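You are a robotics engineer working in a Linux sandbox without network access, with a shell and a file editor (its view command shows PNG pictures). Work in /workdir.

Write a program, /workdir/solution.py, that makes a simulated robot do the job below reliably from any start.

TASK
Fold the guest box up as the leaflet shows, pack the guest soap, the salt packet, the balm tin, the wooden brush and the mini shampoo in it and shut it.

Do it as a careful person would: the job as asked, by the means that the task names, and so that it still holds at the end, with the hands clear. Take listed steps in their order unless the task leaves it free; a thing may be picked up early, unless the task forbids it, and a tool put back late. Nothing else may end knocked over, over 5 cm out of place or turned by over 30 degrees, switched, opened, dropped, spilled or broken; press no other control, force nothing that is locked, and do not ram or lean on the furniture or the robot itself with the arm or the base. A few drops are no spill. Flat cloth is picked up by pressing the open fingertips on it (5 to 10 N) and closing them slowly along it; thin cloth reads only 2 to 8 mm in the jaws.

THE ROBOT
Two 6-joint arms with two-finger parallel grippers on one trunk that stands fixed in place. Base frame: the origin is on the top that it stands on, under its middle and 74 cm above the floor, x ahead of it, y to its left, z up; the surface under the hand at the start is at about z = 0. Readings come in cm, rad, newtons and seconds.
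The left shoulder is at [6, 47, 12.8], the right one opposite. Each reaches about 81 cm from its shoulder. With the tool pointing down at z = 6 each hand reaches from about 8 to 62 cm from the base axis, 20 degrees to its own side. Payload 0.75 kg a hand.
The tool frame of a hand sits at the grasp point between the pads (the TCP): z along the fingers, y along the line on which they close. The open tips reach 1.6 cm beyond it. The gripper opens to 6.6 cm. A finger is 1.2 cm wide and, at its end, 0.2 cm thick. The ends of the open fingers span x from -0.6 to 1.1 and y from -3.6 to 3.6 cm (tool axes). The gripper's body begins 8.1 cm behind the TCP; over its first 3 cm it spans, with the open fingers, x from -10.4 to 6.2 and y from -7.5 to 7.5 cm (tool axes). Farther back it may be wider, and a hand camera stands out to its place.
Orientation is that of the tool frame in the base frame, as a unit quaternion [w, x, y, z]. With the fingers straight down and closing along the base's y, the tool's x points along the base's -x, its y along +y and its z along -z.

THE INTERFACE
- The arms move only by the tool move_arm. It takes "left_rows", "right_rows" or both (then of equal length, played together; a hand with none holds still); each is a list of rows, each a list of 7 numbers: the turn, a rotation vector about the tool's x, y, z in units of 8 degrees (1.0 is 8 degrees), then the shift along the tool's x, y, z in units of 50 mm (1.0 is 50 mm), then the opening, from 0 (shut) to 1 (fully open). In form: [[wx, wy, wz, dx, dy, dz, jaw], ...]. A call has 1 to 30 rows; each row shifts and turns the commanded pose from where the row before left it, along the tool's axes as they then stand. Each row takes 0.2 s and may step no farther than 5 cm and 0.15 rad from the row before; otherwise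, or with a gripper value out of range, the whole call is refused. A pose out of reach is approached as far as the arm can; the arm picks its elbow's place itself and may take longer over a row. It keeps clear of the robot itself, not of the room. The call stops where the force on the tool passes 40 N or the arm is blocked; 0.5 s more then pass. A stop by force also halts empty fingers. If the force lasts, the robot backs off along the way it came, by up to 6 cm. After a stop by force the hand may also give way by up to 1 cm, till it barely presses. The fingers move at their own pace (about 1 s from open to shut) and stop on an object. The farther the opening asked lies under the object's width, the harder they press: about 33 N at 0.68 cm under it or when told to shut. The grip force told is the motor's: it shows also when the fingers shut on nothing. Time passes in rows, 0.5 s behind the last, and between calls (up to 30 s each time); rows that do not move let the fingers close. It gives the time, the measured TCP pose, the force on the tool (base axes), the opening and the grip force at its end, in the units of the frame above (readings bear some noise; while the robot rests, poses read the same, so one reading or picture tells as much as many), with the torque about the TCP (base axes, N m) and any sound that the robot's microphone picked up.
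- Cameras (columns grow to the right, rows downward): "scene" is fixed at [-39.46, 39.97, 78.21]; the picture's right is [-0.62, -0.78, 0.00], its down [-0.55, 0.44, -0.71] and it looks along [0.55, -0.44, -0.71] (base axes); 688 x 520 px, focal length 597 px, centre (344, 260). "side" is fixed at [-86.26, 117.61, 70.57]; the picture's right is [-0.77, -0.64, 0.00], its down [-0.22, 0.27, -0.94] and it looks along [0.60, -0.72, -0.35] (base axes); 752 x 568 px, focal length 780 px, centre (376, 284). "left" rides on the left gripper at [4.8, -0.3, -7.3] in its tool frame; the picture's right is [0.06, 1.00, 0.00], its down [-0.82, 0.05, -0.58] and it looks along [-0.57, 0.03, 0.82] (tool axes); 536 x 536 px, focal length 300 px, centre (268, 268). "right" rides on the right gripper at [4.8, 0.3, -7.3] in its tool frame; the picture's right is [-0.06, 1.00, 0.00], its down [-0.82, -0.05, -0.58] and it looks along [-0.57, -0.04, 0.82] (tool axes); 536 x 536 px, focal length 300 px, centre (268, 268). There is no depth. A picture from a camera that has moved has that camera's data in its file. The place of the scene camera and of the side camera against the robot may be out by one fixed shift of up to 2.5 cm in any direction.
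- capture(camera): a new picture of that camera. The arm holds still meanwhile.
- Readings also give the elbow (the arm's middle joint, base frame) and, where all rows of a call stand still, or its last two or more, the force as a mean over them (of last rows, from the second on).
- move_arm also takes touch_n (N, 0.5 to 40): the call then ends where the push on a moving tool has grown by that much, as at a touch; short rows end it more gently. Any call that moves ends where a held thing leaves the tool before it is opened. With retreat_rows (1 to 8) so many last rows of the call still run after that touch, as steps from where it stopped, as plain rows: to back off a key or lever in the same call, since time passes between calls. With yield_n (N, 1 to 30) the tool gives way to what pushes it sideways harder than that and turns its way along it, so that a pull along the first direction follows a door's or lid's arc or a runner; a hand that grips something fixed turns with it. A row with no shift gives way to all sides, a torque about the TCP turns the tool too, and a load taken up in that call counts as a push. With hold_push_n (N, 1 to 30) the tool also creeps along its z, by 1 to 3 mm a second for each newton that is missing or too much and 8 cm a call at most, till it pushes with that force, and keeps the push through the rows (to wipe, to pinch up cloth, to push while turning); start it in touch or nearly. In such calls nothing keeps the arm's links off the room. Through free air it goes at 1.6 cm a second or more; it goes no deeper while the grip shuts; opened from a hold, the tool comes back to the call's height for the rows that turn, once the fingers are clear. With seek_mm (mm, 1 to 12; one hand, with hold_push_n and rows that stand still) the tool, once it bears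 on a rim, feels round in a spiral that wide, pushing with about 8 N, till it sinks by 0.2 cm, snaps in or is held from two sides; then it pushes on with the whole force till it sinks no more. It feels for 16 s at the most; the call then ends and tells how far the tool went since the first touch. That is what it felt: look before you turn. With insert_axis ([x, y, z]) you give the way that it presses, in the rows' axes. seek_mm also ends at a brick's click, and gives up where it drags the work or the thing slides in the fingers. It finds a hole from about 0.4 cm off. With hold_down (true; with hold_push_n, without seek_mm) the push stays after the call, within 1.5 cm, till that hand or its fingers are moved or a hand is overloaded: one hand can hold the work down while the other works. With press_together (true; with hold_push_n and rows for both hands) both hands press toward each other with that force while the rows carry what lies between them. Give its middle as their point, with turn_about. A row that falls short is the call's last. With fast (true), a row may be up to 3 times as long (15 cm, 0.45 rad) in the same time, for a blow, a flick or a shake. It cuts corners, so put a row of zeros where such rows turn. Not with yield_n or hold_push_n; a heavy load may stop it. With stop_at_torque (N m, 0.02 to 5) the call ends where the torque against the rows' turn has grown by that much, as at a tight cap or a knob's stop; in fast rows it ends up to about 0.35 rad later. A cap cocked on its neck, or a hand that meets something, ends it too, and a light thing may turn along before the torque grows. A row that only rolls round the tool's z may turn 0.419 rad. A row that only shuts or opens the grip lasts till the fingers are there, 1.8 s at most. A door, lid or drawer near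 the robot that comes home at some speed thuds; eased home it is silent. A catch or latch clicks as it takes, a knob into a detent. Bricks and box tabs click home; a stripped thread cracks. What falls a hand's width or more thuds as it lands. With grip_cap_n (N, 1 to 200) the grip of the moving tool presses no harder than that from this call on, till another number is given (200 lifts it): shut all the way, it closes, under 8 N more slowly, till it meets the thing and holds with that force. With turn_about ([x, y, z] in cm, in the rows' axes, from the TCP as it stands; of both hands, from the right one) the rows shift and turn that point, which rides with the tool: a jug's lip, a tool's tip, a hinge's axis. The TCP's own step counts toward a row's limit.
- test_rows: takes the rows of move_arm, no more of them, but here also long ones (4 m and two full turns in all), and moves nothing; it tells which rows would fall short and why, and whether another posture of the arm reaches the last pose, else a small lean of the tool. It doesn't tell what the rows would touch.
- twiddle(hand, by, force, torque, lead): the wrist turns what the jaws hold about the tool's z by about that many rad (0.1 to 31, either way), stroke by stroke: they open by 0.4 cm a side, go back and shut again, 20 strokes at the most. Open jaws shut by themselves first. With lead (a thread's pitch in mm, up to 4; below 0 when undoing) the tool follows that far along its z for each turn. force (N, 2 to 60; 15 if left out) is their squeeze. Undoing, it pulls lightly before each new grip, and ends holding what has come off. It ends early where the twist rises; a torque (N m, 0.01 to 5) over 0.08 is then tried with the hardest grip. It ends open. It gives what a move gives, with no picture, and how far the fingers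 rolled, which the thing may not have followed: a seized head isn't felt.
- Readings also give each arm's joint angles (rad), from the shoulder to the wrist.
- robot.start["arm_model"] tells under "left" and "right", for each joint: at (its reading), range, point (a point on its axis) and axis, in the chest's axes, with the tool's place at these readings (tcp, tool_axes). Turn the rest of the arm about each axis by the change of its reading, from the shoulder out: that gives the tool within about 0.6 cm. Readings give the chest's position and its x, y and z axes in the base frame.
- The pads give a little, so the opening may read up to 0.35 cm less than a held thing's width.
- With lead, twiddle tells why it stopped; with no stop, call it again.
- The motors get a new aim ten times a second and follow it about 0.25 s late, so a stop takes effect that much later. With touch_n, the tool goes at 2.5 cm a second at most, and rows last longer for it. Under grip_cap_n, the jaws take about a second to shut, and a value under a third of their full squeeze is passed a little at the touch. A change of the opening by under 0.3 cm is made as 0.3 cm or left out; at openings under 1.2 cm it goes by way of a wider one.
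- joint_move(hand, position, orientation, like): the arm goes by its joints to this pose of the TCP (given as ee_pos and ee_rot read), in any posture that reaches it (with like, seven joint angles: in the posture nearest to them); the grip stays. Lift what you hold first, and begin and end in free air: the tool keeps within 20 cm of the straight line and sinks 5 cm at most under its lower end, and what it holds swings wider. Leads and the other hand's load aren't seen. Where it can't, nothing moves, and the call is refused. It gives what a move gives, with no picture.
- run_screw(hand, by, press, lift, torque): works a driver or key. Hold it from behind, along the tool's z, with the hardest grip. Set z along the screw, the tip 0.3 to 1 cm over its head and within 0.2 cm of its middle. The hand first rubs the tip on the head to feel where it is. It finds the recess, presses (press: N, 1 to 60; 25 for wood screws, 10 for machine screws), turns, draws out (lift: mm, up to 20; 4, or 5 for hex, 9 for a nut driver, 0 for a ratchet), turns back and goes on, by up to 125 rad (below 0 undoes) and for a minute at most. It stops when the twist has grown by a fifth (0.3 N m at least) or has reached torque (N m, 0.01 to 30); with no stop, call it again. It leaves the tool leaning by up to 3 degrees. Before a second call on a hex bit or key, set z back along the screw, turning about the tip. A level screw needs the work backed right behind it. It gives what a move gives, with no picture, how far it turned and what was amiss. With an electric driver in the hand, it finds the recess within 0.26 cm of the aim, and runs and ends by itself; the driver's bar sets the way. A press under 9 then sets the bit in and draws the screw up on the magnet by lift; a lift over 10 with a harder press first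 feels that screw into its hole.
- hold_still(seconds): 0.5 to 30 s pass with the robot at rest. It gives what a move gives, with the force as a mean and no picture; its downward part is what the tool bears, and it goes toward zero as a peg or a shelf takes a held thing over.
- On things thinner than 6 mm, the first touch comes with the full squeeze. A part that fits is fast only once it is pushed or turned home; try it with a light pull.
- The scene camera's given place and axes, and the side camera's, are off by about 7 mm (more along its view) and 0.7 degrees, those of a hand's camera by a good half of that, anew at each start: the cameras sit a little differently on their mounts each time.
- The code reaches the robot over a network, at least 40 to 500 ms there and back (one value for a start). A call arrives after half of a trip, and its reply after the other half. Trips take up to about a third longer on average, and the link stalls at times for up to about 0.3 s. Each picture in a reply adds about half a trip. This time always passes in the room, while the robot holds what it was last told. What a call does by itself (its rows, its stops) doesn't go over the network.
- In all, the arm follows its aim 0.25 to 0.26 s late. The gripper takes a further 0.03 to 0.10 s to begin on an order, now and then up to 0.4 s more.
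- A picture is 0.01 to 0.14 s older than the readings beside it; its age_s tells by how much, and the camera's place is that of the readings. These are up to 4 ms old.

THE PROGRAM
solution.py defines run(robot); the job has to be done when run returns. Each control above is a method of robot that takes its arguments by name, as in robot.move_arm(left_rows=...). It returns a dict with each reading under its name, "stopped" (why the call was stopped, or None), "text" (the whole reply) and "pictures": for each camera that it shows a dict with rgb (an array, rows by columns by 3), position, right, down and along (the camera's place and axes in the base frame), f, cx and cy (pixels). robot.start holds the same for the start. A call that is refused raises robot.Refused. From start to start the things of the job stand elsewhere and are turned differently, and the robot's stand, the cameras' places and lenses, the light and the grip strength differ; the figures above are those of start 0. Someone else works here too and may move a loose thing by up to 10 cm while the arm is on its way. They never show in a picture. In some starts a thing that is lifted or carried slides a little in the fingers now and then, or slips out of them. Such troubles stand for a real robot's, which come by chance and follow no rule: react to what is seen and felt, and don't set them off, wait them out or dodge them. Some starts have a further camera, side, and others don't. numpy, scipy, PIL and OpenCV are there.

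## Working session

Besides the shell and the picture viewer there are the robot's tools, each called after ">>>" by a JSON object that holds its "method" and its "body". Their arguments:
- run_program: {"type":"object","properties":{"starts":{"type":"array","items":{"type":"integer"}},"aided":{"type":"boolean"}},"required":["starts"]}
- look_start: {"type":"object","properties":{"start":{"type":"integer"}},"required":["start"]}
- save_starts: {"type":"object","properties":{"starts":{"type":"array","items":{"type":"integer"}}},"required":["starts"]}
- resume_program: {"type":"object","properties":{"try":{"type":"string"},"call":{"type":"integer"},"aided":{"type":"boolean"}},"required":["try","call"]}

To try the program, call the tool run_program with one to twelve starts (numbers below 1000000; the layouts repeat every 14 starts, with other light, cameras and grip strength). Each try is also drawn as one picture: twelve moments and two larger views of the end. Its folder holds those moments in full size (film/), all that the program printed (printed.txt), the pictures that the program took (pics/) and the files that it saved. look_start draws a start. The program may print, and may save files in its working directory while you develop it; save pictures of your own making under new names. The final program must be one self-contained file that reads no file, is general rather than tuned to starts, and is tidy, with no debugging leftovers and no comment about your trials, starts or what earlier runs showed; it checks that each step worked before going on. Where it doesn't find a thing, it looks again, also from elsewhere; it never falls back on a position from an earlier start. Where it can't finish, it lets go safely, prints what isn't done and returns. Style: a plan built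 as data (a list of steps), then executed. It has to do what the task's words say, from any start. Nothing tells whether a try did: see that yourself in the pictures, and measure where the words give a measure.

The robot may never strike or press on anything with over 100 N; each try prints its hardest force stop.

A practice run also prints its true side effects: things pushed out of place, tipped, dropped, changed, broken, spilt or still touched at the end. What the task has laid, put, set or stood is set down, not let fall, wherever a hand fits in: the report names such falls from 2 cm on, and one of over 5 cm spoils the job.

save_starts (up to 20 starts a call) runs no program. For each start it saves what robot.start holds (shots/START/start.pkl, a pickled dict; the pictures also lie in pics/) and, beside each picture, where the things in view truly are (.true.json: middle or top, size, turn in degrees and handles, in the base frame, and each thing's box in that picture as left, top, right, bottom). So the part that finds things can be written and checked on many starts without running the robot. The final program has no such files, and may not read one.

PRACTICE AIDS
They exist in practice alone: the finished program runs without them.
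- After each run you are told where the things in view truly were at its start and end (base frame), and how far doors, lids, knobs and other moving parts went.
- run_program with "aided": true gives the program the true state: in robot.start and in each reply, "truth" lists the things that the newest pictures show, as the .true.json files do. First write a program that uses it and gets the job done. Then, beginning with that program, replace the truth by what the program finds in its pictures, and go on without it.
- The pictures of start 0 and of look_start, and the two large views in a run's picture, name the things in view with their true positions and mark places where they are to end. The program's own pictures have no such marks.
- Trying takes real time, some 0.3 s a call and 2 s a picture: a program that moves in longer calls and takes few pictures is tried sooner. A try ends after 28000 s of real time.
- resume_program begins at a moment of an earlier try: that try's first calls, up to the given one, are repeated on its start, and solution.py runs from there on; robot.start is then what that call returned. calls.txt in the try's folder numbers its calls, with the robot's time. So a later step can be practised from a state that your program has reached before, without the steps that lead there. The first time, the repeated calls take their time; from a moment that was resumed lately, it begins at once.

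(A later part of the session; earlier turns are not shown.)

View /workdir/tmp/m.png

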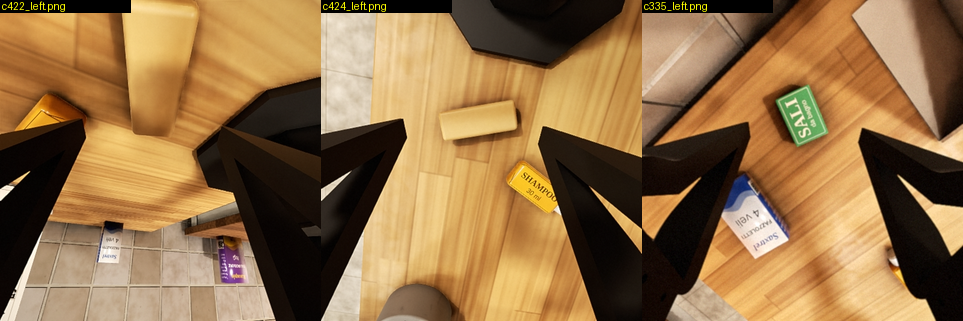

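```bash
cd /workdir && wc -l src/*.py && cat src/f_steps.py
```

```text
  162 src/a_kin.py
  248 src/b_motion.py
   80 src/c_model.py
  261 src/d_vision.py
   97 src/d_vision2.py
   90 src/e_job.py
  442 src/f_steps.py
  126 src/f_steps2.py
   92 src/f_steps3.py
   60 src/g_plan.py
 1658 total
# ---------------------------------------------------------------- getting ready

# Camera places and headings of the picture's top for the calibration.
SURVEY = {"right": [((14, -22, 24), -10), ((18, -14, 23), -130), ((12, -6, 25), 110), ((20, -25, 24), 150),
                    ((15, -2, 24), 50), ((4, -26, 24), 170), ((-4, -20, 23), 20), ((2, -16, 23), -100)],
          "left": [((14, 16, 25), 5), ((18, 8, 24), 130), ((13, 0, 25), -110), ((17, -8, 23), 180),
                   ((15, -6, 24), -40), ((6, 22, 25), -150)]}


def note_leaflet(job, *views):
    first = View("scene", job.arms.robot.start["pictures"]["scene"])
    first.camera = job.scene_camera or first.camera
    job.arms.obstacles["leaflet"] = leaflet_shape(find_leaflet([first, *views]))


def clear_view(job):
    note_leaflet(job)
    for hand in HANDS:
        job.arms.anchor(hand)
        job.park(hand)
    job.box = find_blank(job.picture("scene"))


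def calibrate(job, viewpoints):
    """Learn the arms' errors and the scene camera's pose from pictures of the flat blank."""
    seen = []
    for hand, stations in viewpoints.items():
        for place, top in stations:
            target = job.box.pose @ (Y * np.clip(0.7 * (job.box.pose.inverse() @ place)[1], -4, 22))
            if job.arms.free(hand, looking(hand, place, target, turn(Z, top) @ X)):
                view = job.view_from(hand, place, target, [top])
                seen.append((view, match_blank(view, job.box)))
        job.park(hand)
        if sum(view.name == hand and match is not None for view, match in seen) < 2:
            raise Failure(f"the {hand} camera does not see the blank")
    job.surveys.append((job.box.place, [pair for pair in seen if pair[1]]))
    places, models = fit_calibration(job.surveys, {hand: job.arms[hand].model for hand in HANDS})
    for hand, model in models.items():
        job.arms[hand].model = model
    scene = job.picture("scene")
    job.box, match = Box(places[-1]), match_blank(scene, job.box)
    if match is None:
        raise Failure("the scene camera does not see the blank")
    job.scene_camera = scene.camera = fit_camera(scene, job.box, match)
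    job.rear = job.rear or find_rear_edge(scene)
    job.arms.obstacles["wall"] = wall_shape(job.rear + TABLE_DEPTH)
    note_leaflet(job, scene)


def touch_down(job, hand, pose, force=5):
    """Lower the hand by steps till it is held up with a force. Gives how far above the pose that is."""
    arm = job.arms[hand]
    job.move(hand, pose.shifted(1.5 * Z), pose.shifted(0.7 * Z), WAIT)
    free, lag = arm.force[2], (arm.pose.p - arm.goal.p)[2]
    for height in np.arange(0.3, -1.0 - force / 30, -0.2):
        job.move(hand, pose.shifted(height * Z), WAIT)
        if arm.force[2] > free + force or (arm.pose.p - arm.goal.p)[2] > max(0, lag) + 0.15 + force / 33:
            return (arm.pose.p - pose.p)[2]
    raise Failure(f"the {hand} hand meets nothing")


def press(job, hand, point, R, force, jaw=0.0):
    """Press the card on the table with the fingertips."""
    touch = Pose(point + Z * (0.23 + 0.5 * abs(R[2, 0]) + 0.2 * abs(R[2, 1])), R)
    job.fly(hand, touch.shifted(9 * Z), jaw)
    job.move(hand, touch.shifted(Z * touch_down(job, hand, touch)), Load(-force / 2 * Z), Load(-force * Z))


def lift_off(job, hand):
    job.move(hand, Load(-4 * Z), UNLOAD, job.arms[hand].goal.shifted(9 * Z))


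def overhang(job):
    """The place for a side wall's crease at which the wall reaches out over the table's rear edge."""
    return vec(min(-8.6, job.rear + 1.6), -21, 0)


def rear_wall(box):
    return min(("left wall", "right wall"), key=lambda name: box.crease(name).p[0])


def drag_blank(job):
    """Slide the flat blank under a fingertip till a side wall overhangs the table."""
    for _ in range(5):
        shift = (overhang(job) - job.box.crease(rear_wall(job.box)).p) * (1, 1, 0)
        if np.linalg.norm(shift) < 0.9:
            return
        press(job, "right", job.box.pose @ (5 * Y) + 2 * unit(shift), axes(-Z, -X), 11)
        end = job.arms["right"].goal.shifted(1.1 * shift)
        job.move("right", (end, Load(11 * (0.35 * unit(shift) - Z))), pace=1.0)
        lift_off(job, "right")
        job.park("right")
        job.box = find_blank(job.picture("scene"))
    raise Failure("the blank does not slide")


# ---------------------------------------------------------------- folding

def leaning(tilt, side):
    """Tool axes in a crease's frame: closing across the crease, leaning outward by tilt."""
    return axes((-sin(tilt), 0, -cos(tilt)), Y * side)


def on_panel(radius, angle, off=0.0):
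    """A point in a crease's frame, on a panel folded to this angle; off is toward its outer face."""
    return vec(radius * cos(angle) + off * sin(angle), 0, radius * sin(angle) - off * cos(angle))


class Crease:
    """Fingertip poses at a crease, with the hand's camera on one side."""

    def __init__(self, frame, side):
        self.frame, self.side = frame, side

    def middle(self, point, tilt):
        return self.frame @ Pose(point, leaning(tilt, self.side))

    def inner(self, point, tilt, gap):
        """The pose that has the inner fingertip at a point."""
        return self.middle(point + vec(cos(tilt), 0, -sin(tilt)) * gap / 2, tilt)

    def outer(self, point, tilt, gap):
        return self.inner(point, tilt, -gap)

    def pinch(self, radius, angle, most=90):
        return self.middle(on_panel(radius, angle), min(most, 90 - angle))

    def fork(self, width, bite, angle, tilt, play=0.0):
        """The pose and opening with a panel's edge on the outer finger and the inner fingertip on its face."""
        slant = 90 - tilt - angle
        gap = (bite * sin(slant) + CARD) / cos(slant)
        return self.outer(on_panel(width, angle, CARD / 2) - on_panel(bite, 90 - tilt), tilt, gap), gap + play


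def crease_at(job, name, shift=(0, 0), tilts=(25, 0, -25, -52)):
    frame = job.box.crease(name, shift)
    return Crease(frame, job.better_side("right", lambda side: [Crease(frame, side).pinch(3.5, 90 - t) for t in tilts]))


def measure(job, name, expected, shift=(0, 0), inward=2):
    spot = (job.box.pose.inverse() @ job.box.crease(name, shift).p)[:2]
    job.assume({name: expected})
    job.look(spot - inward * unit(spot))
    return job.box.angles[name]


def fold_overhanging(job, name, upto, shift=(0, 0)):
    """Fold a flat panel that overhangs the table, forking it with one finger under its edge."""
    width, bite, tilt = PANELS[name].width, 1.9, 45
    crease = crease_at(job, name, shift, (tilt, 20, 0, 90 - upto))

    def fork(angle, play=0.0):
        return crease.fork(width, bite, angle, tilt, play)

    first, gap = fork(0, 2.0)
    job.doubt[name] = 0, 110
    job.fly("right", crease.middle((width, 0, 9), 10), gap)
    job.move("right", crease.middle((width, 0, 2), 30), first, fork(0, 1.0), *map(fork, range(0, 46, 9)), 0.0, WAIT, WAIT)
    job.expect_card("right")
    bend(job, crease, width - bite, 45, upto)
    measure(job, name, rest_angle(upto), shift)


def rest_angle(upto):
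    """Where a crease comes to rest after it has been held at an angle for some seconds."""
    return 0.62 * upto - 4


def bend(job, crease, radius, start, upto):
    """Turn a pinched panel on to an angle, hold it there while the crease takes its set, and let it go."""
    def tip(angle):
        return crease.outer(on_panel(radius, angle, CARD / 2), -50, 0.8), 0.8

    steepest, end = min(upto, 142), rest_angle(upto) + 10
    push = [(*tip((steepest + upto) / 2), Load(-9 * Z)), tip(upto)] if upto > steepest else []
    job.move("right", *(crease.pinch(radius, angle) for angle in np.linspace(start, steepest, 16)[1:]), *push)
    job.arms.rest(6)
    job.move("right", (*tip(steepest), UNLOAD) if push else WAIT,
             *(crease.pinch(radius, angle) for angle in np.linspace(steepest - 5, end, 9)),
             3.5, WAIT, WAIT, crease.pinch(radius + 2.5, end - 5), crease.pinch(radius + 2.5, end - 5).shifted(5 * Z))


def tow(job, name, grip, *places):
    """Slide the box through some places by a wall. grip is the point where it is taken, in its crease's frame."""
    places = [job.box.place, *places]
    places[0] = places[0] + Z * 360 * np.round((places[1][2] - places[0][2]) / 360)
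    boxes = [Box(place, job.box.angles) for a, b in zip(places, places[1:]) for place in np.linspace(a, b, 12)]

    def grips(side):
        return [Crease(box.crease(name), side).middle(grip, 90 - box.angles[name]) for box in boxes]

    way = grips(job.better_side("right", grips))
    job.fly("right", way[0] @ Pose(-6 * Z), 4.0)
    job.move("right", way[0], 0.0, WAIT, WAIT, WAIT)
    job.expect_card("right")
    job.move("right", *way, WAIT, 4.0, WAIT, WAIT, way[-1] @ Pose(-6 * Z), pace=1.5)
    job.box = boxes[-1]
    job.look()


def tow_to(job, name, grip, goal, via=()):
    """Tow the box till it lies at the goal, aiming past it by what it lagged."""
    aim = vec(*goal)
    for attempt in range(4):
        miss = vec(*(goal - job.box.place)[:2], wrap(goal[2] - job.box.place[2]))
        if np.linalg.norm(miss / (1, 1, 4)) < 0.8 + 0.2 * attempt:
            return
        if np.linalg.norm(miss / (1, 1, 4)) < 2:
            aim = goal + 0.4 * miss
        tow(job, name, grip, *(place for place in via if (place[2] - job.box.place[2]) * (goal[2] - place[2]) > 0), aim)
    raise Failure("the box does not follow the hand")


FOR_EARS, FOR_FRONT = vec(4.5, -20.5, 6), vec(14.8, -16.5, 14)
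FOR_WING, FOR_PACKING, FOR_LID = vec(13, -23, 90), vec(12.5, -15, 90), vec(14.7, -18.7, 90)


def tow_by_side(job, goal):
    name = max(("right wall", "left wall"), key=lambda name: job.box.angles[name] > 45)
    job.box = Box((*job.box.place[:2], wrap(job.box.place[2] - 90) + 90), job.box.angles)
    yaw = job.box.place[2]
    tow_to(job, name, on_panel(3.3, job.box.angles[name]), goal, [(5, -24.5, yaw - 1), (5, -24.5, 40)] if yaw > 60 else [])


def tow_by_front(job, goal):
    tow_to(job, "front", vec(-0.33, 0, 2.8), goal, [(13, -17, 30), (13, -17, 75)])


def tow_lid_out(job, goal):
    """Tow the box to the goal, or so much farther back that the wings reach out over the table's rear edge."""
    tow_by_front(job, goal + vec(1, 0.7, 0) * min(0, job.rear + 24.6 - goal[0]))


def fold_rear_walls(job):
    """Fold the side wall that overhangs. If it is the right one, turn the blank round for the left one."""
    job.look((job.box.pose.inverse() @ (overhang(job) + 3 * X))[:2])
    if rear_wall(job.box) == "right wall":
        start_fold(job, "right wall", 135)
    if job.box.angles["right wall"] > STARTED:
        tow_by_side(job, overhang(job) + (9.6, 0.5, 5))
    start_fold(job, "left wall", 135)


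def prise(job, name, shift):
    """Start a flat panel's fold: one fingertip pins the card, the other lifts the panel by its edge."""
    arm, crease, width = job.arms["right"], crease_at(job, name, shift), PANELS[name].width
    frame, gap = crease.frame, width + 1.1

    def edge(reach, tilt, z):
        return crease.outer(vec(width + reach, 0, z), tilt, gap)

    job.doubt[name] = 0, 60
    job.fly("right", edge(0.7, 7, 9), gap)
    table = touch_down(job, "right", edge(0.7, 7, 0))
    job.move("right", *(edge(reach, 7, table - 0.12) for reach in (0.4, 0.1, -0.2)), edge(-0.2, 2.4, table - 0.22), WAIT)
    gap = arm.gap
    pin = (frame.inverse() @ arm.pose).p - X * gap / 2 + Z * 0.12
    inner = arm.pose.R.T @ frame.R @ (-X * gap / 2)
    push = frame.R @ vec(-8, 0, -22)
    job.move("right", crease.inner(pin, 2.4, gap), Load(push, inner / 2), width - 0.8, WAIT, grip_cap_n=15)
    gap = arm.gap
    pin[0] = (frame.inverse() @ arm.pose).p[0] - gap / 2
    way = [crease.inner(pin - Z * 0.2 * sin(tilt), tilt, gap + tilt / 46 * 0.7) for tilt in range(-2, -47, -4)]
    job.move("right", (way[0], Load(push, inner)), *way[1:], *[WAIT] * 17)
    job.move("right", (way[-1].shifted(0.5 * Z), FULL_GAP, UNLOAD), way[-2].shifted(0.8 * Z), way[5].shifted(1.3 * Z),
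             way[5].shifted(3 * Z), way[2].shifted(9 * Z), grip_cap_n=200)
    measure(job, name, 20, shift, inward=9)


STARTED = 21                            # from this angle on, a finger fits under a panel


def start_fold(job, name, upto=None, shift=(0, 0)):
    """Begin a fold: over the table's edge, up to an angle, or else by prising."""
    for aside in (0, 0, 1, -1, 2, -2):
        if job.box.angles[name] > STARTED:
            return
        if upto:
            fold_overhanging(job, name, upto, shift)
        else:
            if job.box.place[0] < 0.5:
                tow_by_side(job, FOR_EARS)
            prise(job, name, (0, aside))
    raise Failure(f"the {name} does not come up")


def crease_to(job, name, upto, shift=(0, 0)):
    """Take a panel whose fold is started and bend it on."""
    crease, width, angle = crease_at(job, name, shift), PANELS[name].width, job.box.angles[name]
    radius = width - 1.5
    job.doubt[name] = 15, 125
    if angle > 58:
        job.fly("right", crease.pinch(radius, angle, 15).shifted(7 * Z), 3.0)
        job.move("right", crease.pinch(radius, angle, 15), 0.0, WAIT, WAIT)
    else:
        first, gap = crease.fork(width, 1.6, angle, 25, 2.4)
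        job.fly("right", first.shifted(8 * Z), gap)
        job.move("right", first, crease.fork(width, 1.6, angle, 25, 1.2),
                 *(crease.fork(width, 1.6, a, 25) for a in np.linspace(angle, 65, 5)), 0.0, WAIT, WAIT)
    job.expect_card("right")
    bend(job, crease, radius, max(angle, 68), upto)
    measure(job, name, rest_angle(upto), shift)


def roll_ear(job, name, upto):
    """Pinch an ear and turn it inward about its upright crease."""
    sx, sy = np.sign(PANELS[name].crease.p[:2])
    hinge = job.box.pose.inverse() @ job.box.frame(PANELS[name].parent) @ vec(sx * 12.99, sy * 8.83, CARD / 2)
    start = job.box.angles[name]
    job.doubt[name] = -12, 120

    def pinch(angle):
        return job.box.pose @ hinged(hinge, Z, sx * sy * angle) @ Pose(hinge + 3.87 * sy * Y, axes(-Z, Y * sy))

    first = Pose(pinch(start).p, pinch(max(start, 8)).R)
    out = job.box.pose.R @ X * sx * (start < 8)
    job.fly("right", first.shifted(out + 6 * Z), 4.0)
    job.move("right", first.shifted(out), 2.0, WAIT, (first.shifted(0.6 * out), 1.3), first.shifted(0.3 * out),
             (first, 0.0), WAIT, WAIT)
    job.expect_card("right")
    job.move("right", *map(pinch, np.arange(upto, start + 8, -6)[::-1]))
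    job.arms.rest(6)
    job.move("right", *map(pinch, np.linspace(upto - 6, 96, 10)), 2.4, WAIT, WAIT, pinch(92).shifted(6 * Z))
    measure(job, name, 88)


def square_up(job, how, name, least, upto, *more):
    """Bend a panel ever farther till it rests at an angle or beyond."""
    for attempt in range(5):
        missing = least - attempt * (attempt > 1) - job.box.angles[name]
        if missing < 0:
            return
        upto = min(166, upto + (1.5 * missing + 1) * (attempt > 0))
        how(job, name, upto, *more)
    raise Failure(f"the {name} springs back")


def hold_flap(job):
    press(job, "left", job.box.pose @ vec(4, 34, 0), axes(-Z, Y - X), 20)


def let_go(job):
    lift_off(job, "left")
    job.park("left")
    job.arms.anchor("left")


def hold_base(job):
    job.park("right")
    press(job, "left", job.box.pose @ (4 * Y), job.box.pose.R @ axes(-Z * cos(38) - Y * sin(38), Y), 24)


FRONT_RANGES = {"front": (25, 93), "inner": (0, 91)}


def raise_front(job):
    """Lift the inner wall's edge till it stays off the table, then take it and pull the front wall up by it."""
    crease = Crease(job.box.crease("front", (1.5, 0)), -1)

    def edge(reach, bent=0, z=0):
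        return crease.outer(vec(WALL, 0, z) + on_panel(5.79 + reach, bent), min(27, 10 + 0.4 * bent), 4.6)

    def pinch(front, bent, radius=3.4):
        point = on_panel(WALL, front) + on_panel(0.67, front + bent / 2) + on_panel(radius, front + bent)
        return crease.middle(point, min(27, 90 - front - bent))

    if job.box.angles["front"] > 33:
        return
    job.doubt["front"] = 0, 60
    job.fly("right", edge(0.6, z=9), 4.6)
    for _ in range(3):
        # The gently closing jaws push a fingertip against the edge as it rises; they shut only if it slips off.
        table = touch_down(job, "right", edge(0.6))
        job.move("right", *((edge(0.6, z=table + z), 0.0) for z in np.linspace(-0.15, 0.25, 13)),
                 *(edge(0.6, bent, table) for bent in (3.5, 5, 7, *range(10, 36, 5))), WAIT, grip_cap_n=8)
        lifted = job.arms["right"].gap > 0.08
        job.arms.rest(4)
        job.move("right", 4.6, WAIT, WAIT, edge(1.2, 30), edge(1.2, 15), grip_cap_n=200)
        if lifted:
            break
    job.move("right", edge(0.8, z=table + 0.2), edge(0.4, z=table + 0.05), edge(-0.35, z=table + 0.05),
             *(edge(-0.62, bent, table) for bent in (1, *range(4, 49, 7))),
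             edge(-2, 52), (pinch(12, 44), 2.0), WAIT, (pinch(20, 38), 0.0), WAIT, WAIT)
    job.expect_card("right")
    job.move("right", *(pinch(front, 32 - (front - 30) / 6) for front in range(30, 81, 5)))
    job.arms.rest(4)
    job.move("right", *(pinch(front, 22) for front in range(75, 54, -5)), 3.0, WAIT, WAIT, pinch(55, 22, radius=7))
    job.assume({"inner": 6})
    if measure(job, "front", 43, inward=-4) < 33:
        raise Failure("the front wall does not come up")


def roll_over(job):
    """Push the inner wall over the ears and down, then squeeze it against the front wall till its tabs catch."""
    crease = Crease(job.box.crease("front", (0.7, 0)), -1)

    def tip(x, z, tilt=25, gap=2.6):
        return crease.inner(vec(x, 0, z), tilt, gap), gap

    def behind(front, gap):
        return crease.outer(on_panel(4.5, front, 0.3), 26, gap), gap

    if job.box.angles["front"] > 84:
        return
    job.doubt |= FRONT_RANGES
    if job.box.angles["inner"] < 27:
        job.fly("right", *tip(9.3, 13, 12))
        job.move("right", tip(9.3, 5.5, 12), tip(7, 5.3), tip(4, 6.5), tip(1, 7.1), tip(-0.6, 7.1), tip(-1.3, 6.8),
                 tip(-1.8, 6.2), pace=1.5)
    else:
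        job.fly("right", *tip(-1.7, 14, 0, 6.5))
        job.move("right", tip(-1.7, 6.2, 0, 6.5), *(behind(front, 6.5) for front in range(40, 91, 10)), pace=1.5)
        job.move("right", *(behind(90, gap) for gap in (5.6, 4.7, 3.8, 2.9)))
    job.move("right", tip(-2.1, 5.5, 25, 2.9), tip(-2.3, 4.8, 25, 3.2), tip(-2.5, 4.1, 20, 3.2), tip(-2.7, 3.2, 10, 3.2),
             tip(-2.8, 2.2, 0, 3.2), tip(-2.9, 0.6, 0, 3.2), WAIT, tip(-2.3, 0.6, -6, 3.0), WAIT, tip(-1.8, 0.6, -6, 2.2),
             WAIT, WAIT, tip(-1.2, 0.7, -6, 1.4), WAIT, WAIT, pace=1.0)
    for pull in (0.1, 0.3, 0.5, 0.5):
        job.move("right", tip(pull - 0.33, 0.8, -6 - 10 * pull, 0.0), *[WAIT] * 4, tip(-0.33, 0.8, 0, 0.0), *[WAIT] * 4)
        if job.arms["right"].gap < 1.0:
            break
    job.move("right", tip(-0.33, 0.7, -5, 0.0), tip(-0.1, 0.6, -10, 0.0), *[WAIT] * 4)
    job.move("right", 2.2, WAIT, WAIT, (crease.middle((-0.33, 0, 1), 0), 5.0), WAIT, crease.middle((-0.33, 0, 8), 0))


def press_front(job):
    """Press on the front wall's top, which drives its tabs into the base."""
    top = Crease(job.box.crease("front"), -1).middle((-0.42, 0, 5.7), 0) @ on_table(0, 0, -35)
    job.fly("right", top.shifted(3 * Z), 0.0)
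    touch_down(job, "right", top, 22)
    job.arms.rest(6)
    job.move("right", top.shifted(6 * Z))


def lock_front(job):
    job.doubt |= FRONT_RANGES
    press_front(job)
    job.assume({"inner": 90})
    if measure(job, "front", 90, inward=-4) < 84:
        raise Failure("the front wall does not stay up")
    job.assume(dict.fromkeys(("front", "inner", "left wall", "right wall", "left front ear", "right front ear"), 90))
```

```bash
cd /workdir && cat src/f_steps2.py src/g_plan.py
```

```text
# ---------------------------------------------------------------- packing

SPOTS = [(16, 24), (32, -44), (36, 26), (22, -56), (22, 4), (2, 22), (28, 44), (50, 24), (46, -44), (13, -15), (24, -28),
         (0, -30), (48, 46), (0, 8)]
SEEN = 0.48                             # a match above this is the thing itself


def look_down(job, spot, height):
    """Gives the hand on the spot's side of the table, and its TopView from over the spot."""
    hand, other = HANDS if spot[1] > -7 else HANDS[::-1]
    if np.linalg.norm(job.arms[other].goal.p[:2] - spot) < 35:
        job.park(other)
    return hand, TopView(job.view_from(hand, (*spot, height), (*spot, 1)))


def locate(job, thing, last_seen=()):
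    """Search for a thing. Gives a hand that is now over it, and its place as that hand sees it."""
    searched = []

    def likely_spots():
        yield from last_seen
        for _ in range(2):
            for spot in [None] * bool(job.overview) + [spot for spot in SPOTS if spot not in job.overview]:
                if spot:
                    job.overview[spot] = look_down(job, spot, 37)[1]
                place, match = thing.find(job.overview.values(), apart_from=searched)
                if match > 0.38:
                    yield place[:2]
            job.overview.clear()

    for spot in likely_spots():
        for _ in range(3):
            hand, top = look_down(job, spot, 23)
            place, match = thing.find([top], spot, 14)
            if match > SEEN and np.linalg.norm(place[:2] - spot) < 3:
                return hand, place
            searched.append(spot)
            if match < 0.4 or np.linalg.norm(place[:2] - spot) < 1:
                break
            spot = place[:2]
    raise Failure(f"the {thing.name} is not to be seen")


def grips(job, hand, thing, lying, goal):
    """Pairs of fingertip poses for taking a thing and setting it down that have room, the handiest first."""
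    arms, found = job.arms, []
    tilts = (15, 25, 8) if hand == "left" else (0, 15, -15, 25)
    for lean, tilt, yaw in product((0, 10, -10) + (18, -18) * (not thing.wide), tilts, range(0, 360, 20 if thing.round else 180)):
        tool = Pose(0.55 * Z, axes(-Z * cos(tilt) - X * sin(tilt), X))
        put = (goal @ on_table(0, 0, 0 if hand == "left" else 180) @ tool).shifted(CARD * Z)
        lift = max(0, (thing.width / 2 + 0.8) * sin(abs(lean)) - 0.3)
        take = (lying @ on_table(0, 0, yaw) @ hinged(0.8 * Z, X, lean) @ tool).shifted(lift * Z)
        if all(arms.free(hand, pose, 0.6) for pose in (take, take.shifted(8 * Z), put)):
            q = arms[hand].model.joints(take)
            by_wall = max(0, (arm_shape(hand, q) @ (1, 0, 0, 1)).max() - (job.rear + TABLE_DEPTH - 14))
            slant = 0.4 * abs(lean) + 0.15 * abs(tilt - tilts[0])
            found.append((slant + abs(q[5]) + by_wall - min(3, arms.clearance(hand, q)), take, put))
    return [(take, put) for _, take, put in sorted(found, key=lambda grip: grip[0])]


def allowed_grip(job, hand, thing, lying, goal):
    """The first grip that the robot allows with a margin, which grows with each failed attempt."""
    inward = (0.4 + job.attempt / 2) * unit((SHOULDER[hand] - lying.p) * (1, 1, 0))
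    return next(((take, put) for take, put in grips(job, hand, thing, lying, goal)
                 if job.arms.allows(hand, [take.shifted(inward + z * Z) for z in range(9, -1, -1)])), None)


def nudge(job, hand, thing, lying, goal):
    """Slide a thing under a fingertip to where the hand can take it; a narrow one only lengthwise, lest it tip."""
    for distance, way in product((4, 7, 10, 13), range(0, 360, 30 if thing.wide else 180)):
        end = lying @ Pose(turn(Z, way) @ X * distance)
        if np.all((end.p > TABLE[0] + 5)[:2] & (end.p < TABLE[2] - 5)[:2]) and allowed_grip(job, hand, thing, end, goal):
            ways = [turn(Z, yaw) @ X for yaw in range(0, 360, 20)]
            top = job.arms.nearest(hand, ([Pose(lying.p + 2.3 * Z, axes(-Z * cos(tilt) + way * sin(tilt), way)) for way in ways]
                                          for tilt in (0, 20, -20, 35, -35)))
            job.fly(hand, top.shifted(7 * Z), 0.0)
            top = top.shifted(Z * (touch_down(job, hand, top) - 0.35))
            end = top.shifted(end.p - lying.p + unit(end.p - lying.p))
            job.move(hand, top, end, end.shifted(7 * Z), pace=0.8)
            return [end.p[:2]]
    raise Failure(f"there is no room to take the {thing.name}")


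def carry(job, hand, thing, lying, take, put):
    """Bring a thing into the box. Gives the spots at which it may be afterward."""
    arm = job.arms[hand]

    def held():
        return abs(arm.gap - thing.width) < 0.9

    job.fly(hand, take.shifted(8 * Z), FULL_GAP)
    job.move(hand, take.shifted(4.5 * Z))
    place, match = thing.find([TopView(job.picture(hand))], lying.p[:2], 4)
    log("     hover", fm(flat(lying.inverse() @ on_table(*place))), round(match, 2))
    if match < 0.25 or np.linalg.norm(place[:2] - lying.p[:2]) > 1:
        return [lying.p[:2]]
    job.move(hand, (take.shifted(2.5 * Z), min(FULL_GAP, thing.width + 1.8)), take, WAIT, 0.0, WAIT, WAIT, pace=0.6)
    if not held():
        job.move(hand, FULL_GAP, WAIT, take.shifted(8 * Z))
        return [lying.p[:2]]
    job.move(hand, take.shifted(2 * Z), take.shifted(8 * Z))
    job.fly(hand, put.shifted(7.5 * Z))
    if not held():
        return np.linspace(put.p[:2], take.p[:2], 4)
    job.move(hand, put.shifted(2.5 * Z), WAIT)
    if held() and not job.arms.move({hand: [put, WAIT]}, pace=0.5):
        job.arms.anchor(hand)
    job.move(hand, arm.gap + 0.8, WAIT, arm.goal.shifted(Z), put.shifted(9 * Z))
    return [put.p[:2]]


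def pack(job, thing, slot):
    """Lay a thing at its slot in the box, lengthwise along the front wall."""
    goal, last_seen = job.box.pose @ Pose((*slot, 0)), ()
    for _ in range(7):
        hand, place = locate(job, thing, last_seen)
        askew = 0 if thing.round else abs(wrap(place[2] - job.box.place[2], 180))
        if max(np.linalg.norm(place[:2] - goal.p[:2]) / 1.2, askew / 15) < 1 + job.attempt / 2:
            return
        job.park(HANDS[hand == "left"])
        lying = on_table(*place)
        grip = allowed_grip(job, hand, thing, lying, goal)
        last_seen = carry(job, hand, thing, lying, *grip) if grip else nudge(job, hand, thing, lying, goal)
    raise Failure(f"the {thing.name} does not stay in its place")


# ---------------------------------------------------------------- the plan

# A step is a name and its actions. After a failure the step begins anew; an action whose work is done does nothing.
PLAN = [
    ("find the blank",
     [(clear_view,), (calibrate, {"right": SURVEY["right"][:5]})]),
    ("slide the blank to the table's edge",
     [(drag_blank,), (calibrate, {"right": SURVEY["right"][5:], "left": SURVEY["left"]})]),
    ("fold up the left wall",
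     [(fold_rear_walls,)]),
    ("stand both side walls up",
     [(tow_by_side, FOR_EARS), (start_fold, "right wall"),
      (square_up, crease_to, "right wall", 85.5, 157), (square_up, crease_to, "left wall", 85.5, 157)]),
    ("fold the ears in",
     [(hold_flap,), (square_up, roll_ear, "right back ear", 87, 156), (square_up, roll_ear, "left back ear", 87, 156),
      (square_up, roll_ear, "left front ear", 84, 150), (square_up, roll_ear, "right front ear", 84, 150), (let_go,)]),
    ("roll the front wall over the ears and lock it",
     [(tow_by_side, FOR_FRONT), (hold_base,), (raise_front,), (roll_over,), (lock_front,), (let_go,)]),
    ("fold the lid's right wing",
     [(tow_lid_out, FOR_WING), (start_fold, "right wing", 120, (0, 5)), (square_up, crease_to, "right wing", 88, 159, (0, -2))]),
    ("fold the lid's left wing and its flap",
     [(tow_lid_out, FOR_PACKING), (start_fold, "left wing", 120, (0, 5)), (square_up, crease_to, "left wing", 88, 159, (0, -2)),
      (start_fold, "flap", 135, (-4, 0))]),
    ("tow the box to where both hands reach in", [(tow_by_front, FOR_PACKING)]),
    ("pack the guest soap", [(pack, SOAP, (-4.0, -3.1))]),
    ("pack the salt packet", [(pack, SALT, (4.0, -3.8))]),
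    ("pack the balm tin", [(pack, TIN, (-5.6, 3.1))]),
    ("pack the wooden brush", [(pack, BRUSH, (1.1, 5.8))]),
    ("pack the mini shampoo", [(pack, SHAMPOO, (2.8, 1.3))]),
    ("tow the box to where the lid can swing", [(tow_by_front, FOR_LID)]),
    ("shut the lid", [(swing_lid,), (tuck_flap,), (press_lid,)]),
    ("press the front wall home and draw back", [(press_front,), (Job.park, "right")]),
]
ATTEMPTS = 5


def perform(job, name, actions):
    """Do a step; if it fails, recover and try it again. Returns whether it got done."""
    for attempt in range(ATTEMPTS):
        job.attempt = attempt
        try:
            if attempt:
                job.recover()
            for action, *arguments in actions:
                action(job, *arguments)
            return True
        except (Failure, job.arms.robot.Refused) as problem:
            print(f"{name}: {problem}")
    return False


def run(robot):
    job = Job(robot)
    for index, step in enumerate(PLAN):
        if not perform(job, *step):
            print("Not done:", "; ".join(name for name, _ in PLAN[index:]))
            for hand in HANDS:
                with suppress(Failure, robot.Refused):
                    job.withdraw(hand)
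            return
```

```bash
cd /workdir && cat src/a_kin.py src/b_motion.py
```

```text
import re
from contextlib import suppress
from functools import cache
from itertools import permutations, product, takewhile

import cv2
import numpy as np
from scipy.ndimage import map_coordinates
from scipy.optimize import least_squares
from scipy.spatial.distance import cdist
from scipy.spatial.transform import Rotation

# Lengths are in cm. Angles are in degrees, except joint angles and rotation vectors.

HANDS = ("left", "right")


# ---------------------------------------------------------------- geometry

def vec(*values):
    return np.array(values, float)


def unit(v):
    v = np.asarray(v, float)
    return v / np.linalg.norm(v)


def sin(angle):
    return np.sin(np.radians(angle))


def cos(angle):
    return np.cos(np.radians(angle))


def wrap(angle, period=360.0):
    return (angle + period / 2) % period - period / 2


def heading(v):
    return np.degrees(np.arctan2(v[1], v[0]))


def from_rotvec(v):
    return cv2.Rodrigues(np.asarray(v, float))[0]


def to_rotvec(matrix):
    return Rotation.from_matrix(matrix).as_rotvec()


def turn(axis, angle):
    return from_rotvec(unit(axis) * np.radians(angle))


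X, Y, Z = np.eye(3)


class Pose:
    """A rigid transform: a place p and a matrix of axes R."""

    def __init__(self, p=(0, 0, 0), R=np.eye(3)):
        self.p, self.R = np.array(p, float), R

    def __matmul__(self, other):
        if isinstance(other, Pose):
            return Pose(self.p + self.R @ other.p, self.R @ other.R)
        return np.asarray(other, float) @ self.R.T + self.p

    def inverse(self):
        return Pose(-self.R.T @ self.p, self.R.T)

    def shifted(self, shift):
        return Pose(self.p + shift, self.R)

    def toward(self, other, share):
        spin = from_rotvec(to_rotvec(self.R.T @ other.R) * share)
        return Pose(self.p + (other.p - self.p) * share, self.R @ spin)


def on_table(x, y, yaw):
    return Pose((x, y, 0), turn(Z, yaw))


def hinged(point, axis, angle):
    R = turn(axis, angle)
    return Pose(point - R @ point, R)


def axes(along, camera_side):
    """Tool axes with the fingers pointing along one direction and the camera on a given side."""
    z = unit(along)
    y = unit(np.cross(z, camera_side))
    return np.column_stack([np.cross(y, z), y, z])


# ---------------------------------------------------------------- arm kinematics

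SHOULDER = {"left": vec(6, 47, 12.82), "right": vec(6, -47, 12.82)}
UPPER_ARM, FOREARM = vec(5.955, 0, 30), 30.0
TIP = vec(0.35, 0, 1.6)                 # the middle between the fingertips, from the TCP
WRIST = vec(0, 0, -20) - TIP            # the wrist's centre, from that middle
FLANGE = np.column_stack([-Z, Y, X])
JOINT_LOW = vec(-3.0, -1.8, 0.25, -3.0, 0.2, -3.0)
JOINT_HIGH = vec(3.04, 1.2, 3.08, 3.0, 2.17, 3.0)


def arm_chain(hand, q):
    """The elbow's place and the fingertip pose at these joint angles."""
    waist = from_rotvec(Z * q[0])
    elbow = SHOULDER[hand] + waist @ from_rotvec(Y * q[1]) @ UPPER_ARM
    fore = waist @ from_rotvec(Y * (q[1] + q[2] - np.pi / 2))
    R = fore @ from_rotvec(X * q[3]) @ from_rotvec(Y * q[4]) @ from_rotvec(X * q[5]) @ FLANGE
    return elbow, Pose(elbow + fore[:, 0] * FOREARM - R @ WRIST, R)


def forward(hand, q):
    return arm_chain(hand, q)[1]


def inverse(hand, pose):
    """Joint angles for a fingertip pose; out of reach, those of the stretched arm."""
    w = pose @ WRIST - SHOULDER[hand]
    upper = np.linalg.norm(UPPER_ARM)
    reach = np.clip(np.linalg.norm(w), 2, upper + FOREARM - 1e-6)
    lift = np.arccos((upper ** 2 + reach ** 2 - FOREARM ** 2) / (2 * upper * reach))
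    bend = np.arccos((reach ** 2 - upper ** 2 - FOREARM ** 2) / (2 * upper * FOREARM))
    rise = np.arctan2(w[2], np.hypot(w[0], w[1])) + lift
    waist = np.arctan2(w[1], w[0])
    shoulder = np.arctan2(UPPER_ARM[2], UPPER_ARM[0]) - rise
    M = (from_rotvec(Z * waist) @ from_rotvec(Y * (bend - rise))).T @ pose.R @ FLANGE.T
    return vec(waist, shoulder, np.pi / 2 - shoulder - rise + bend, np.arctan2(M[1, 0], -M[2, 0]),
               np.arccos(np.clip(M[0, 0], -1, 1)), np.arctan2(M[0, 1], M[0, 2]))


MOUNT = {"left": Pose((4.8, -0.3, -7.3) - TIP, from_rotvec((-0.490, -0.462, 1.459))),
         "right": Pose((4.8, 0.3, -7.3) - TIP, from_rotvec((-0.469, -0.498, 1.574)))}
ERROR_SPREAD = np.r_[np.radians([0.8, 0.6, 0.8, 3, 3, 3]), [0.7, 0.7, 0.5], np.radians([0.3] * 3),
                     [0.7] * 3, np.radians([0.25] * 3)]


class Calibration:
    """How an arm differs from its readings: joint offsets, its base's place, its camera's mount."""

    def __init__(self, hand, values=np.zeros(18)):
        self.hand, self.values = hand, values
        self.offsets = values[:6]
        tilt = from_rotvec(values[9:12])
        self.base = Pose(SHOULDER[hand] - tilt @ SHOULDER[hand] + values[6:9], tilt)
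        self.mount = Pose(MOUNT[hand].p + values[12:15], from_rotvec(values[15:]) @ MOUNT[hand].R)

    def pose(self, q):
        return self.base @ forward(self.hand, q + self.offsets)

    def joints(self, pose):
        return inverse(self.hand, self.base.inverse() @ pose) - self.offsets

    def camera(self, q):
        return self.pose(q) @ self.mount


# ---------------------------------------------------------------- motion

class Failure(Exception):
    """A step did not work."""


FULL_GAP = 6.59
JAW_STEP = 0.31                         # the least change of the opening that the gripper makes directly
JOINT_STIFFNESS = vec(150, 225, 280, 75, 200, 10) * 100     # N cm per rad
WAIT = ()


class Load:
    """A force that the hand is to exert, at a point given in the fingertip frame."""

    def __init__(self, force=(0, 0, 0), point=(0, 0, 0)):
        self.force, self.point = vec(*force), vec(*point)

    def deflection(self, hand, q):
        here = forward(hand, q) @ self.point
        levers = np.array([forward(hand, q + 1e-5 * e) @ self.point - here for e in np.eye(6)]) / 1e-5
        return levers @ self.force / JOINT_STIFFNESS


UNLOAD = Load()


def slack(hand, q, loaded):
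    """How far each joint sags under the arm's weight, and how far its friction holds it back."""
    lever = np.linalg.norm((forward(hand, q) @ (0.8 * WRIST) - SHOULDER[hand])[:2])
    return (np.radians([0, 0.027 * lever, 0.33, 0, 0, 0]),
            np.radians([0.11, 0.4 if loaded else 0.025 * lever, 0.48, 0.17, 0.32, 0.1]))


def rows_along(aims):
    """The rows that lead from each aim (a TCP pose and a jaw opening) to the next."""
    steps = [(a.inverse() @ b, jaw) for (a, _), (b, jaw) in zip(aims, aims[1:])]
    return [np.r_[np.degrees(to_rotvec(step.R)) / 8, step.p / 5, np.clip(jaw / FULL_GAP, 0, 1)].tolist()
            for step, jaw in steps]


def rows_between(a, b, pace, spin=0.115):
    travel = max(np.linalg.norm(a.p - b.p), np.linalg.norm(a @ -TIP - b @ -TIP))
    return max(1, int(np.ceil(max(travel / pace, np.linalg.norm(to_rotvec(a.R.T @ b.R)) / spin))))


# Spheres (x, y, z, radius) that stand for a hand, in its fingertip frame, and for the robot's fixed parts.
HAND_SHAPE = np.array([(0, 2.5, -1, 1.3), (0, -2.5, -1, 1.3), (0, 3, -5, 2.5), (0, -3, -5, 2.5), (0, 6, -10, 2.3),
                       (0, -6, -10, 2.3), (4.2, 0, -9, 2.3), (-8.5, 0, -13.7, 3.4), (0, 0, -14, 4), (*WRIST, 4)])
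ROBOT_SHAPE = np.vstack([np.linspace((0, 0, 0, 5), (0, 0, 10, 4), 4), np.linspace((0, 0, 10, 3), (-16, 0, 58, 3), 17),
                         *(np.linspace((6, y, 0, 9.5), (6, y, 13, 9.5), 3) for y in (47, -47)),
                         *((-7, y, 3, 8) for y in (47, -47))])


def arm_shape(hand, q):
    elbow, pose = arm_chain(hand, q)
    return np.vstack([np.c_[pose @ HAND_SHAPE[:, :3], HAND_SHAPE[:, 3]], np.linspace((*(pose @ WRIST), 4), (*elbow, 4), 7)])


def joint_travel(a, b):
    return np.linalg.norm((a - b) * (3, 3, 2, 1, 1, 1))


def distance(a, b):
    return (cdist(a[:, :3], b[:, :3]) - a[:, 3:] - b[:, 3]).min()


class Arm:
    def __init__(self, hand, reply):
        self.hand = hand
        self.model = Calibration(hand)
        self.read(reply)
        self.jaw = self.gap
        self.resume()

    def read(self, reply):
        w, x, y, z = reply[self.hand + "_ee_rot"]
        tcp = Pose(reply[self.hand + "_ee_pos"], Rotation.from_quat([x, y, z, w]).as_matrix())
        self.q = inverse(self.hand, tcp @ Pose(TIP))
        self.gap, self.squeeze = reply[self.hand + "_finger_gap"], reply[self.hand + "_grasp_force"]
        self.force = vec(*reply[self.hand + "_contact_force"])

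    def resume(self):
        """Take the measured posture as the commanded one, as the robot does after a stop."""
        self.sent, self.wanted, self.trend, self.load = self.q, self.q, np.zeros(6), UNLOAD

    @property
    def pose(self):
        return self.model.pose(self.q)

    @property
    def goal(self):
        return self.model.pose(self.wanted)

    @property
    def aim(self):
        return forward(self.hand, self.sent) @ Pose(-TIP)

    def reaches(self, pose, margin=0.0):
        q = self.model.joints(pose)
        return bool(np.all(q > JOINT_LOW + margin) and np.all(q < JOINT_HIGH - margin))

    def aims_to(self, q, jaw, load):
        """The aims that lead to q. Each joint is sent on by what sag, friction and the load take away."""
        sag, friction = slack(self.hand, q, load is not UNLOAD)
        if load is not self.load and q is self.wanted:
            self.trend = np.zeros(6)
        self.trend = np.clip(self.trend + (q - self.wanted) / np.radians(0.1), -1, 1)
        before = self.aim
        self.wanted, self.load = q, load
        if abs(jaw - self.jaw) > JAW_STEP:
            self.jaw = jaw if jaw > 2 * JAW_STEP else 0.0
        self.sent = q - sag + friction * self.trend + load.deflection(self.hand, q)
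        shares = np.linspace(0, 1, rows_between(before, self.aim, 4.8, 0.145) + 1)[1:]
        return [(before.toward(self.aim, share), self.jaw) for share in shares]

    def track(self, way, pace):
        """A way lists poses, jaw openings, loads, or tuples of these. Gives (joints, jaw, load) for each row."""
        pose, q, jaw, load, track = self.goal, self.wanted, self.jaw, self.load, []
        for station in way:
            postures = [q]
            for part in station if isinstance(station, tuple) else (station,):
                if isinstance(part, Load):
                    load = part
                elif isinstance(part, Pose):
                    between = [pose.toward(part, s) for s in np.linspace(0, 1, rows_between(pose, part, pace) + 1)[1:]]
                    if not all(map(self.reaches, between)):
                        raise Failure(f"the {self.hand} hand cannot reach {part.p.round(1)}")
                    pose, postures = part, [self.model.joints(p) for p in between]
                else:
                    jaw = part
            track += [(posture, jaw, load) for posture in postures]
            q = postures[-1]
        return track


class Arms:
    """Both arms, moved by true fingertip poses."""

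    def __init__(self, robot):
        self.robot = robot
        self.arm = {hand: Arm(hand, robot.start) for hand in HANDS}
        self.reply = robot.start
        self.obstacles = {"robot": ROBOT_SHAPE}

    def __getitem__(self, hand):
        return self.arm[hand]

    def note(self, reply):
        self.reply = reply
        for arm in self.arm.values():
            arm.read(reply)

    def anchor(self, hand, aim=None):
        """Rows are relative; this fixes the commanded pose that they start from."""
        aim = aim or self.arm[hand].aim
        x, y, z, w = Rotation.from_matrix(aim.R).as_quat().tolist()
        self.note(self.robot.joint_move(hand=hand, position=aim.p.tolist(), orientation=[w, x, y, z]))

    def clearance(self, hand, q):
        other = next(arm for arm in self.arm.values() if arm.hand != hand)
        return distance(arm_shape(hand, q), np.vstack([arm_shape(other.hand, other.q), *self.obstacles.values()]))

    def free(self, hand, pose, room=1.0):
        arm = self.arm[hand]
        return arm.reaches(pose, 0.03) and self.clearance(hand, arm.model.joints(pose)) > room

    def allows(self, hand, poses):
        """Whether the robot's own guard against meeting itself lets the hand take the poses (rows 10 and on)."""
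        arm = self.arm[hand]
        postures = [arm.model.joints(pose) for pose in poses]
        aims = [(forward(hand, q) @ Pose(-TIP), arm.jaw) for q in (*np.linspace(arm.sent, postures[0], 10), *postures)]
        return not re.search(r"short: row[^(]*\d\d", self.robot.test_rows(**{hand + "_rows": rows_along(aims)})["text"])

    def nearest(self, hand, choices):
        """From the first list of poses in which any is free, the one that the hand comes to soonest."""
        arm = self.arm[hand]
        for poses in choices:
            poses = [pose for pose in poses if self.free(hand, pose, 1.8)]
            if poses:
                return min(poses, key=lambda pose: joint_travel(arm.model.joints(pose), arm.wanted))
        raise Failure(f"the {hand} hand has no room")

    def route(self, hand, pose):
        """A way through free air to the pose, made of stretches that are straight in the joints."""
        arm = self.arm[hand]
        ends = [arm.wanted, arm.model.joints(pose)]
        lane = np.arctan2(-SHOULDER[hand][1], 10)
        stops = ends + [
            np.r_[waist, inverse(hand, Pose(SHOULDER[hand] + spot, axes(-Z, -X)))[1:5], end[5]]
            for waist in (ends[0][0], ends[1][0], lane) for spot in ((27, 0, 4), (42, 0, 2), (24, 0, 20)) for end in ends]
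        room = [min(2.0, self.clearance(hand, q)) for q in ends] + [2.0] * len(stops)
        lowest = min(9, *(forward(hand, q).p[2] for q in ends)) - 0.5

        def travel(chain):
            return sum(joint_travel(stops[a], stops[b]) + 0.1 for a, b in zip(chain, chain[1:]))

        @cache
        def free(a, b):
            shares = np.linspace(0, 1, 3 + int(8 * travel((a, b))))
            return all(self.clearance(hand, q) > min(room[a], room[b]) - 0.3 and forward(hand, q).p[2] > lowest
                       for q in stops[a] + np.outer(shares, stops[b] - stops[a]))

        chains = sorted(((0, *via, 1) for count in range(3) for via in permutations(range(2, len(stops)), count)), key=travel)
        chain = next((chain for chain in chains if all(map(free, chain, chain[1:]))), None)
        if chain is None or not arm.reaches(pose):
            raise Failure(f"the {hand} hand has no free way to {pose.p.round(1)}")
        fine = [arm.model.pose(q) for a, b in zip(chain, chain[1:]) for q in np.linspace(stops[a], stops[b], 150)]
        way = [fine[0]]
        for here, ahead in zip(fine[1:], fine[2:]):
            if rows_between(way[-1], ahead, 3.0) > 1:
                way.append(here)
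        return way[1:] + [pose]

    def rest(self, seconds):
        self.note(self.robot.hold_still(seconds=seconds))

    def move(self, ways, pace=3.0, **options):
        """Play the hands' ways together. Returns whether they ran to their ends."""
        tracks = {hand: self.arm[hand].track(way, pace) for hand, way in ways.items()}
        aims = {hand: [(self.arm[hand].aim, self.arm[hand].jaw)] for hand in ways}
        for hand, track in tracks.items():
            aims[hand] += [aim for state in track for aim in self.arm[hand].aims_to(*state)]
        length = max(map(len, aims.values()), default=0)
        for own in aims.values():
            own += own[-1:] * (length - len(own))
        done = 0
        while done < length - 1:
            rows = {hand + "_rows": rows_along(own[done:done + 31]) for hand, own in aims.items()}
            self.note(self.robot.move_arm(**rows, **options))
            idle = [arm for hand, arm in self.arm.items() if hand not in ways and self.reply["stopped"]]
            for arm in idle:
                arm.sent = arm.q
            emptied = re.search(r"row (\d+).*held thing left", self.reply["text"])
            if emptied:
                done += int(emptied.group(1))
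                self.move({arm.hand: [WAIT] for arm in idle})
                for hand, own in aims.items():
                    self.anchor(hand, own[done][0])
            elif self.reply["stopped"] or "out of reach" in self.reply["text"]:
                for hand in ways:
                    self.arm[hand].resume()
                return False
            else:
                done += 30
        return True
```

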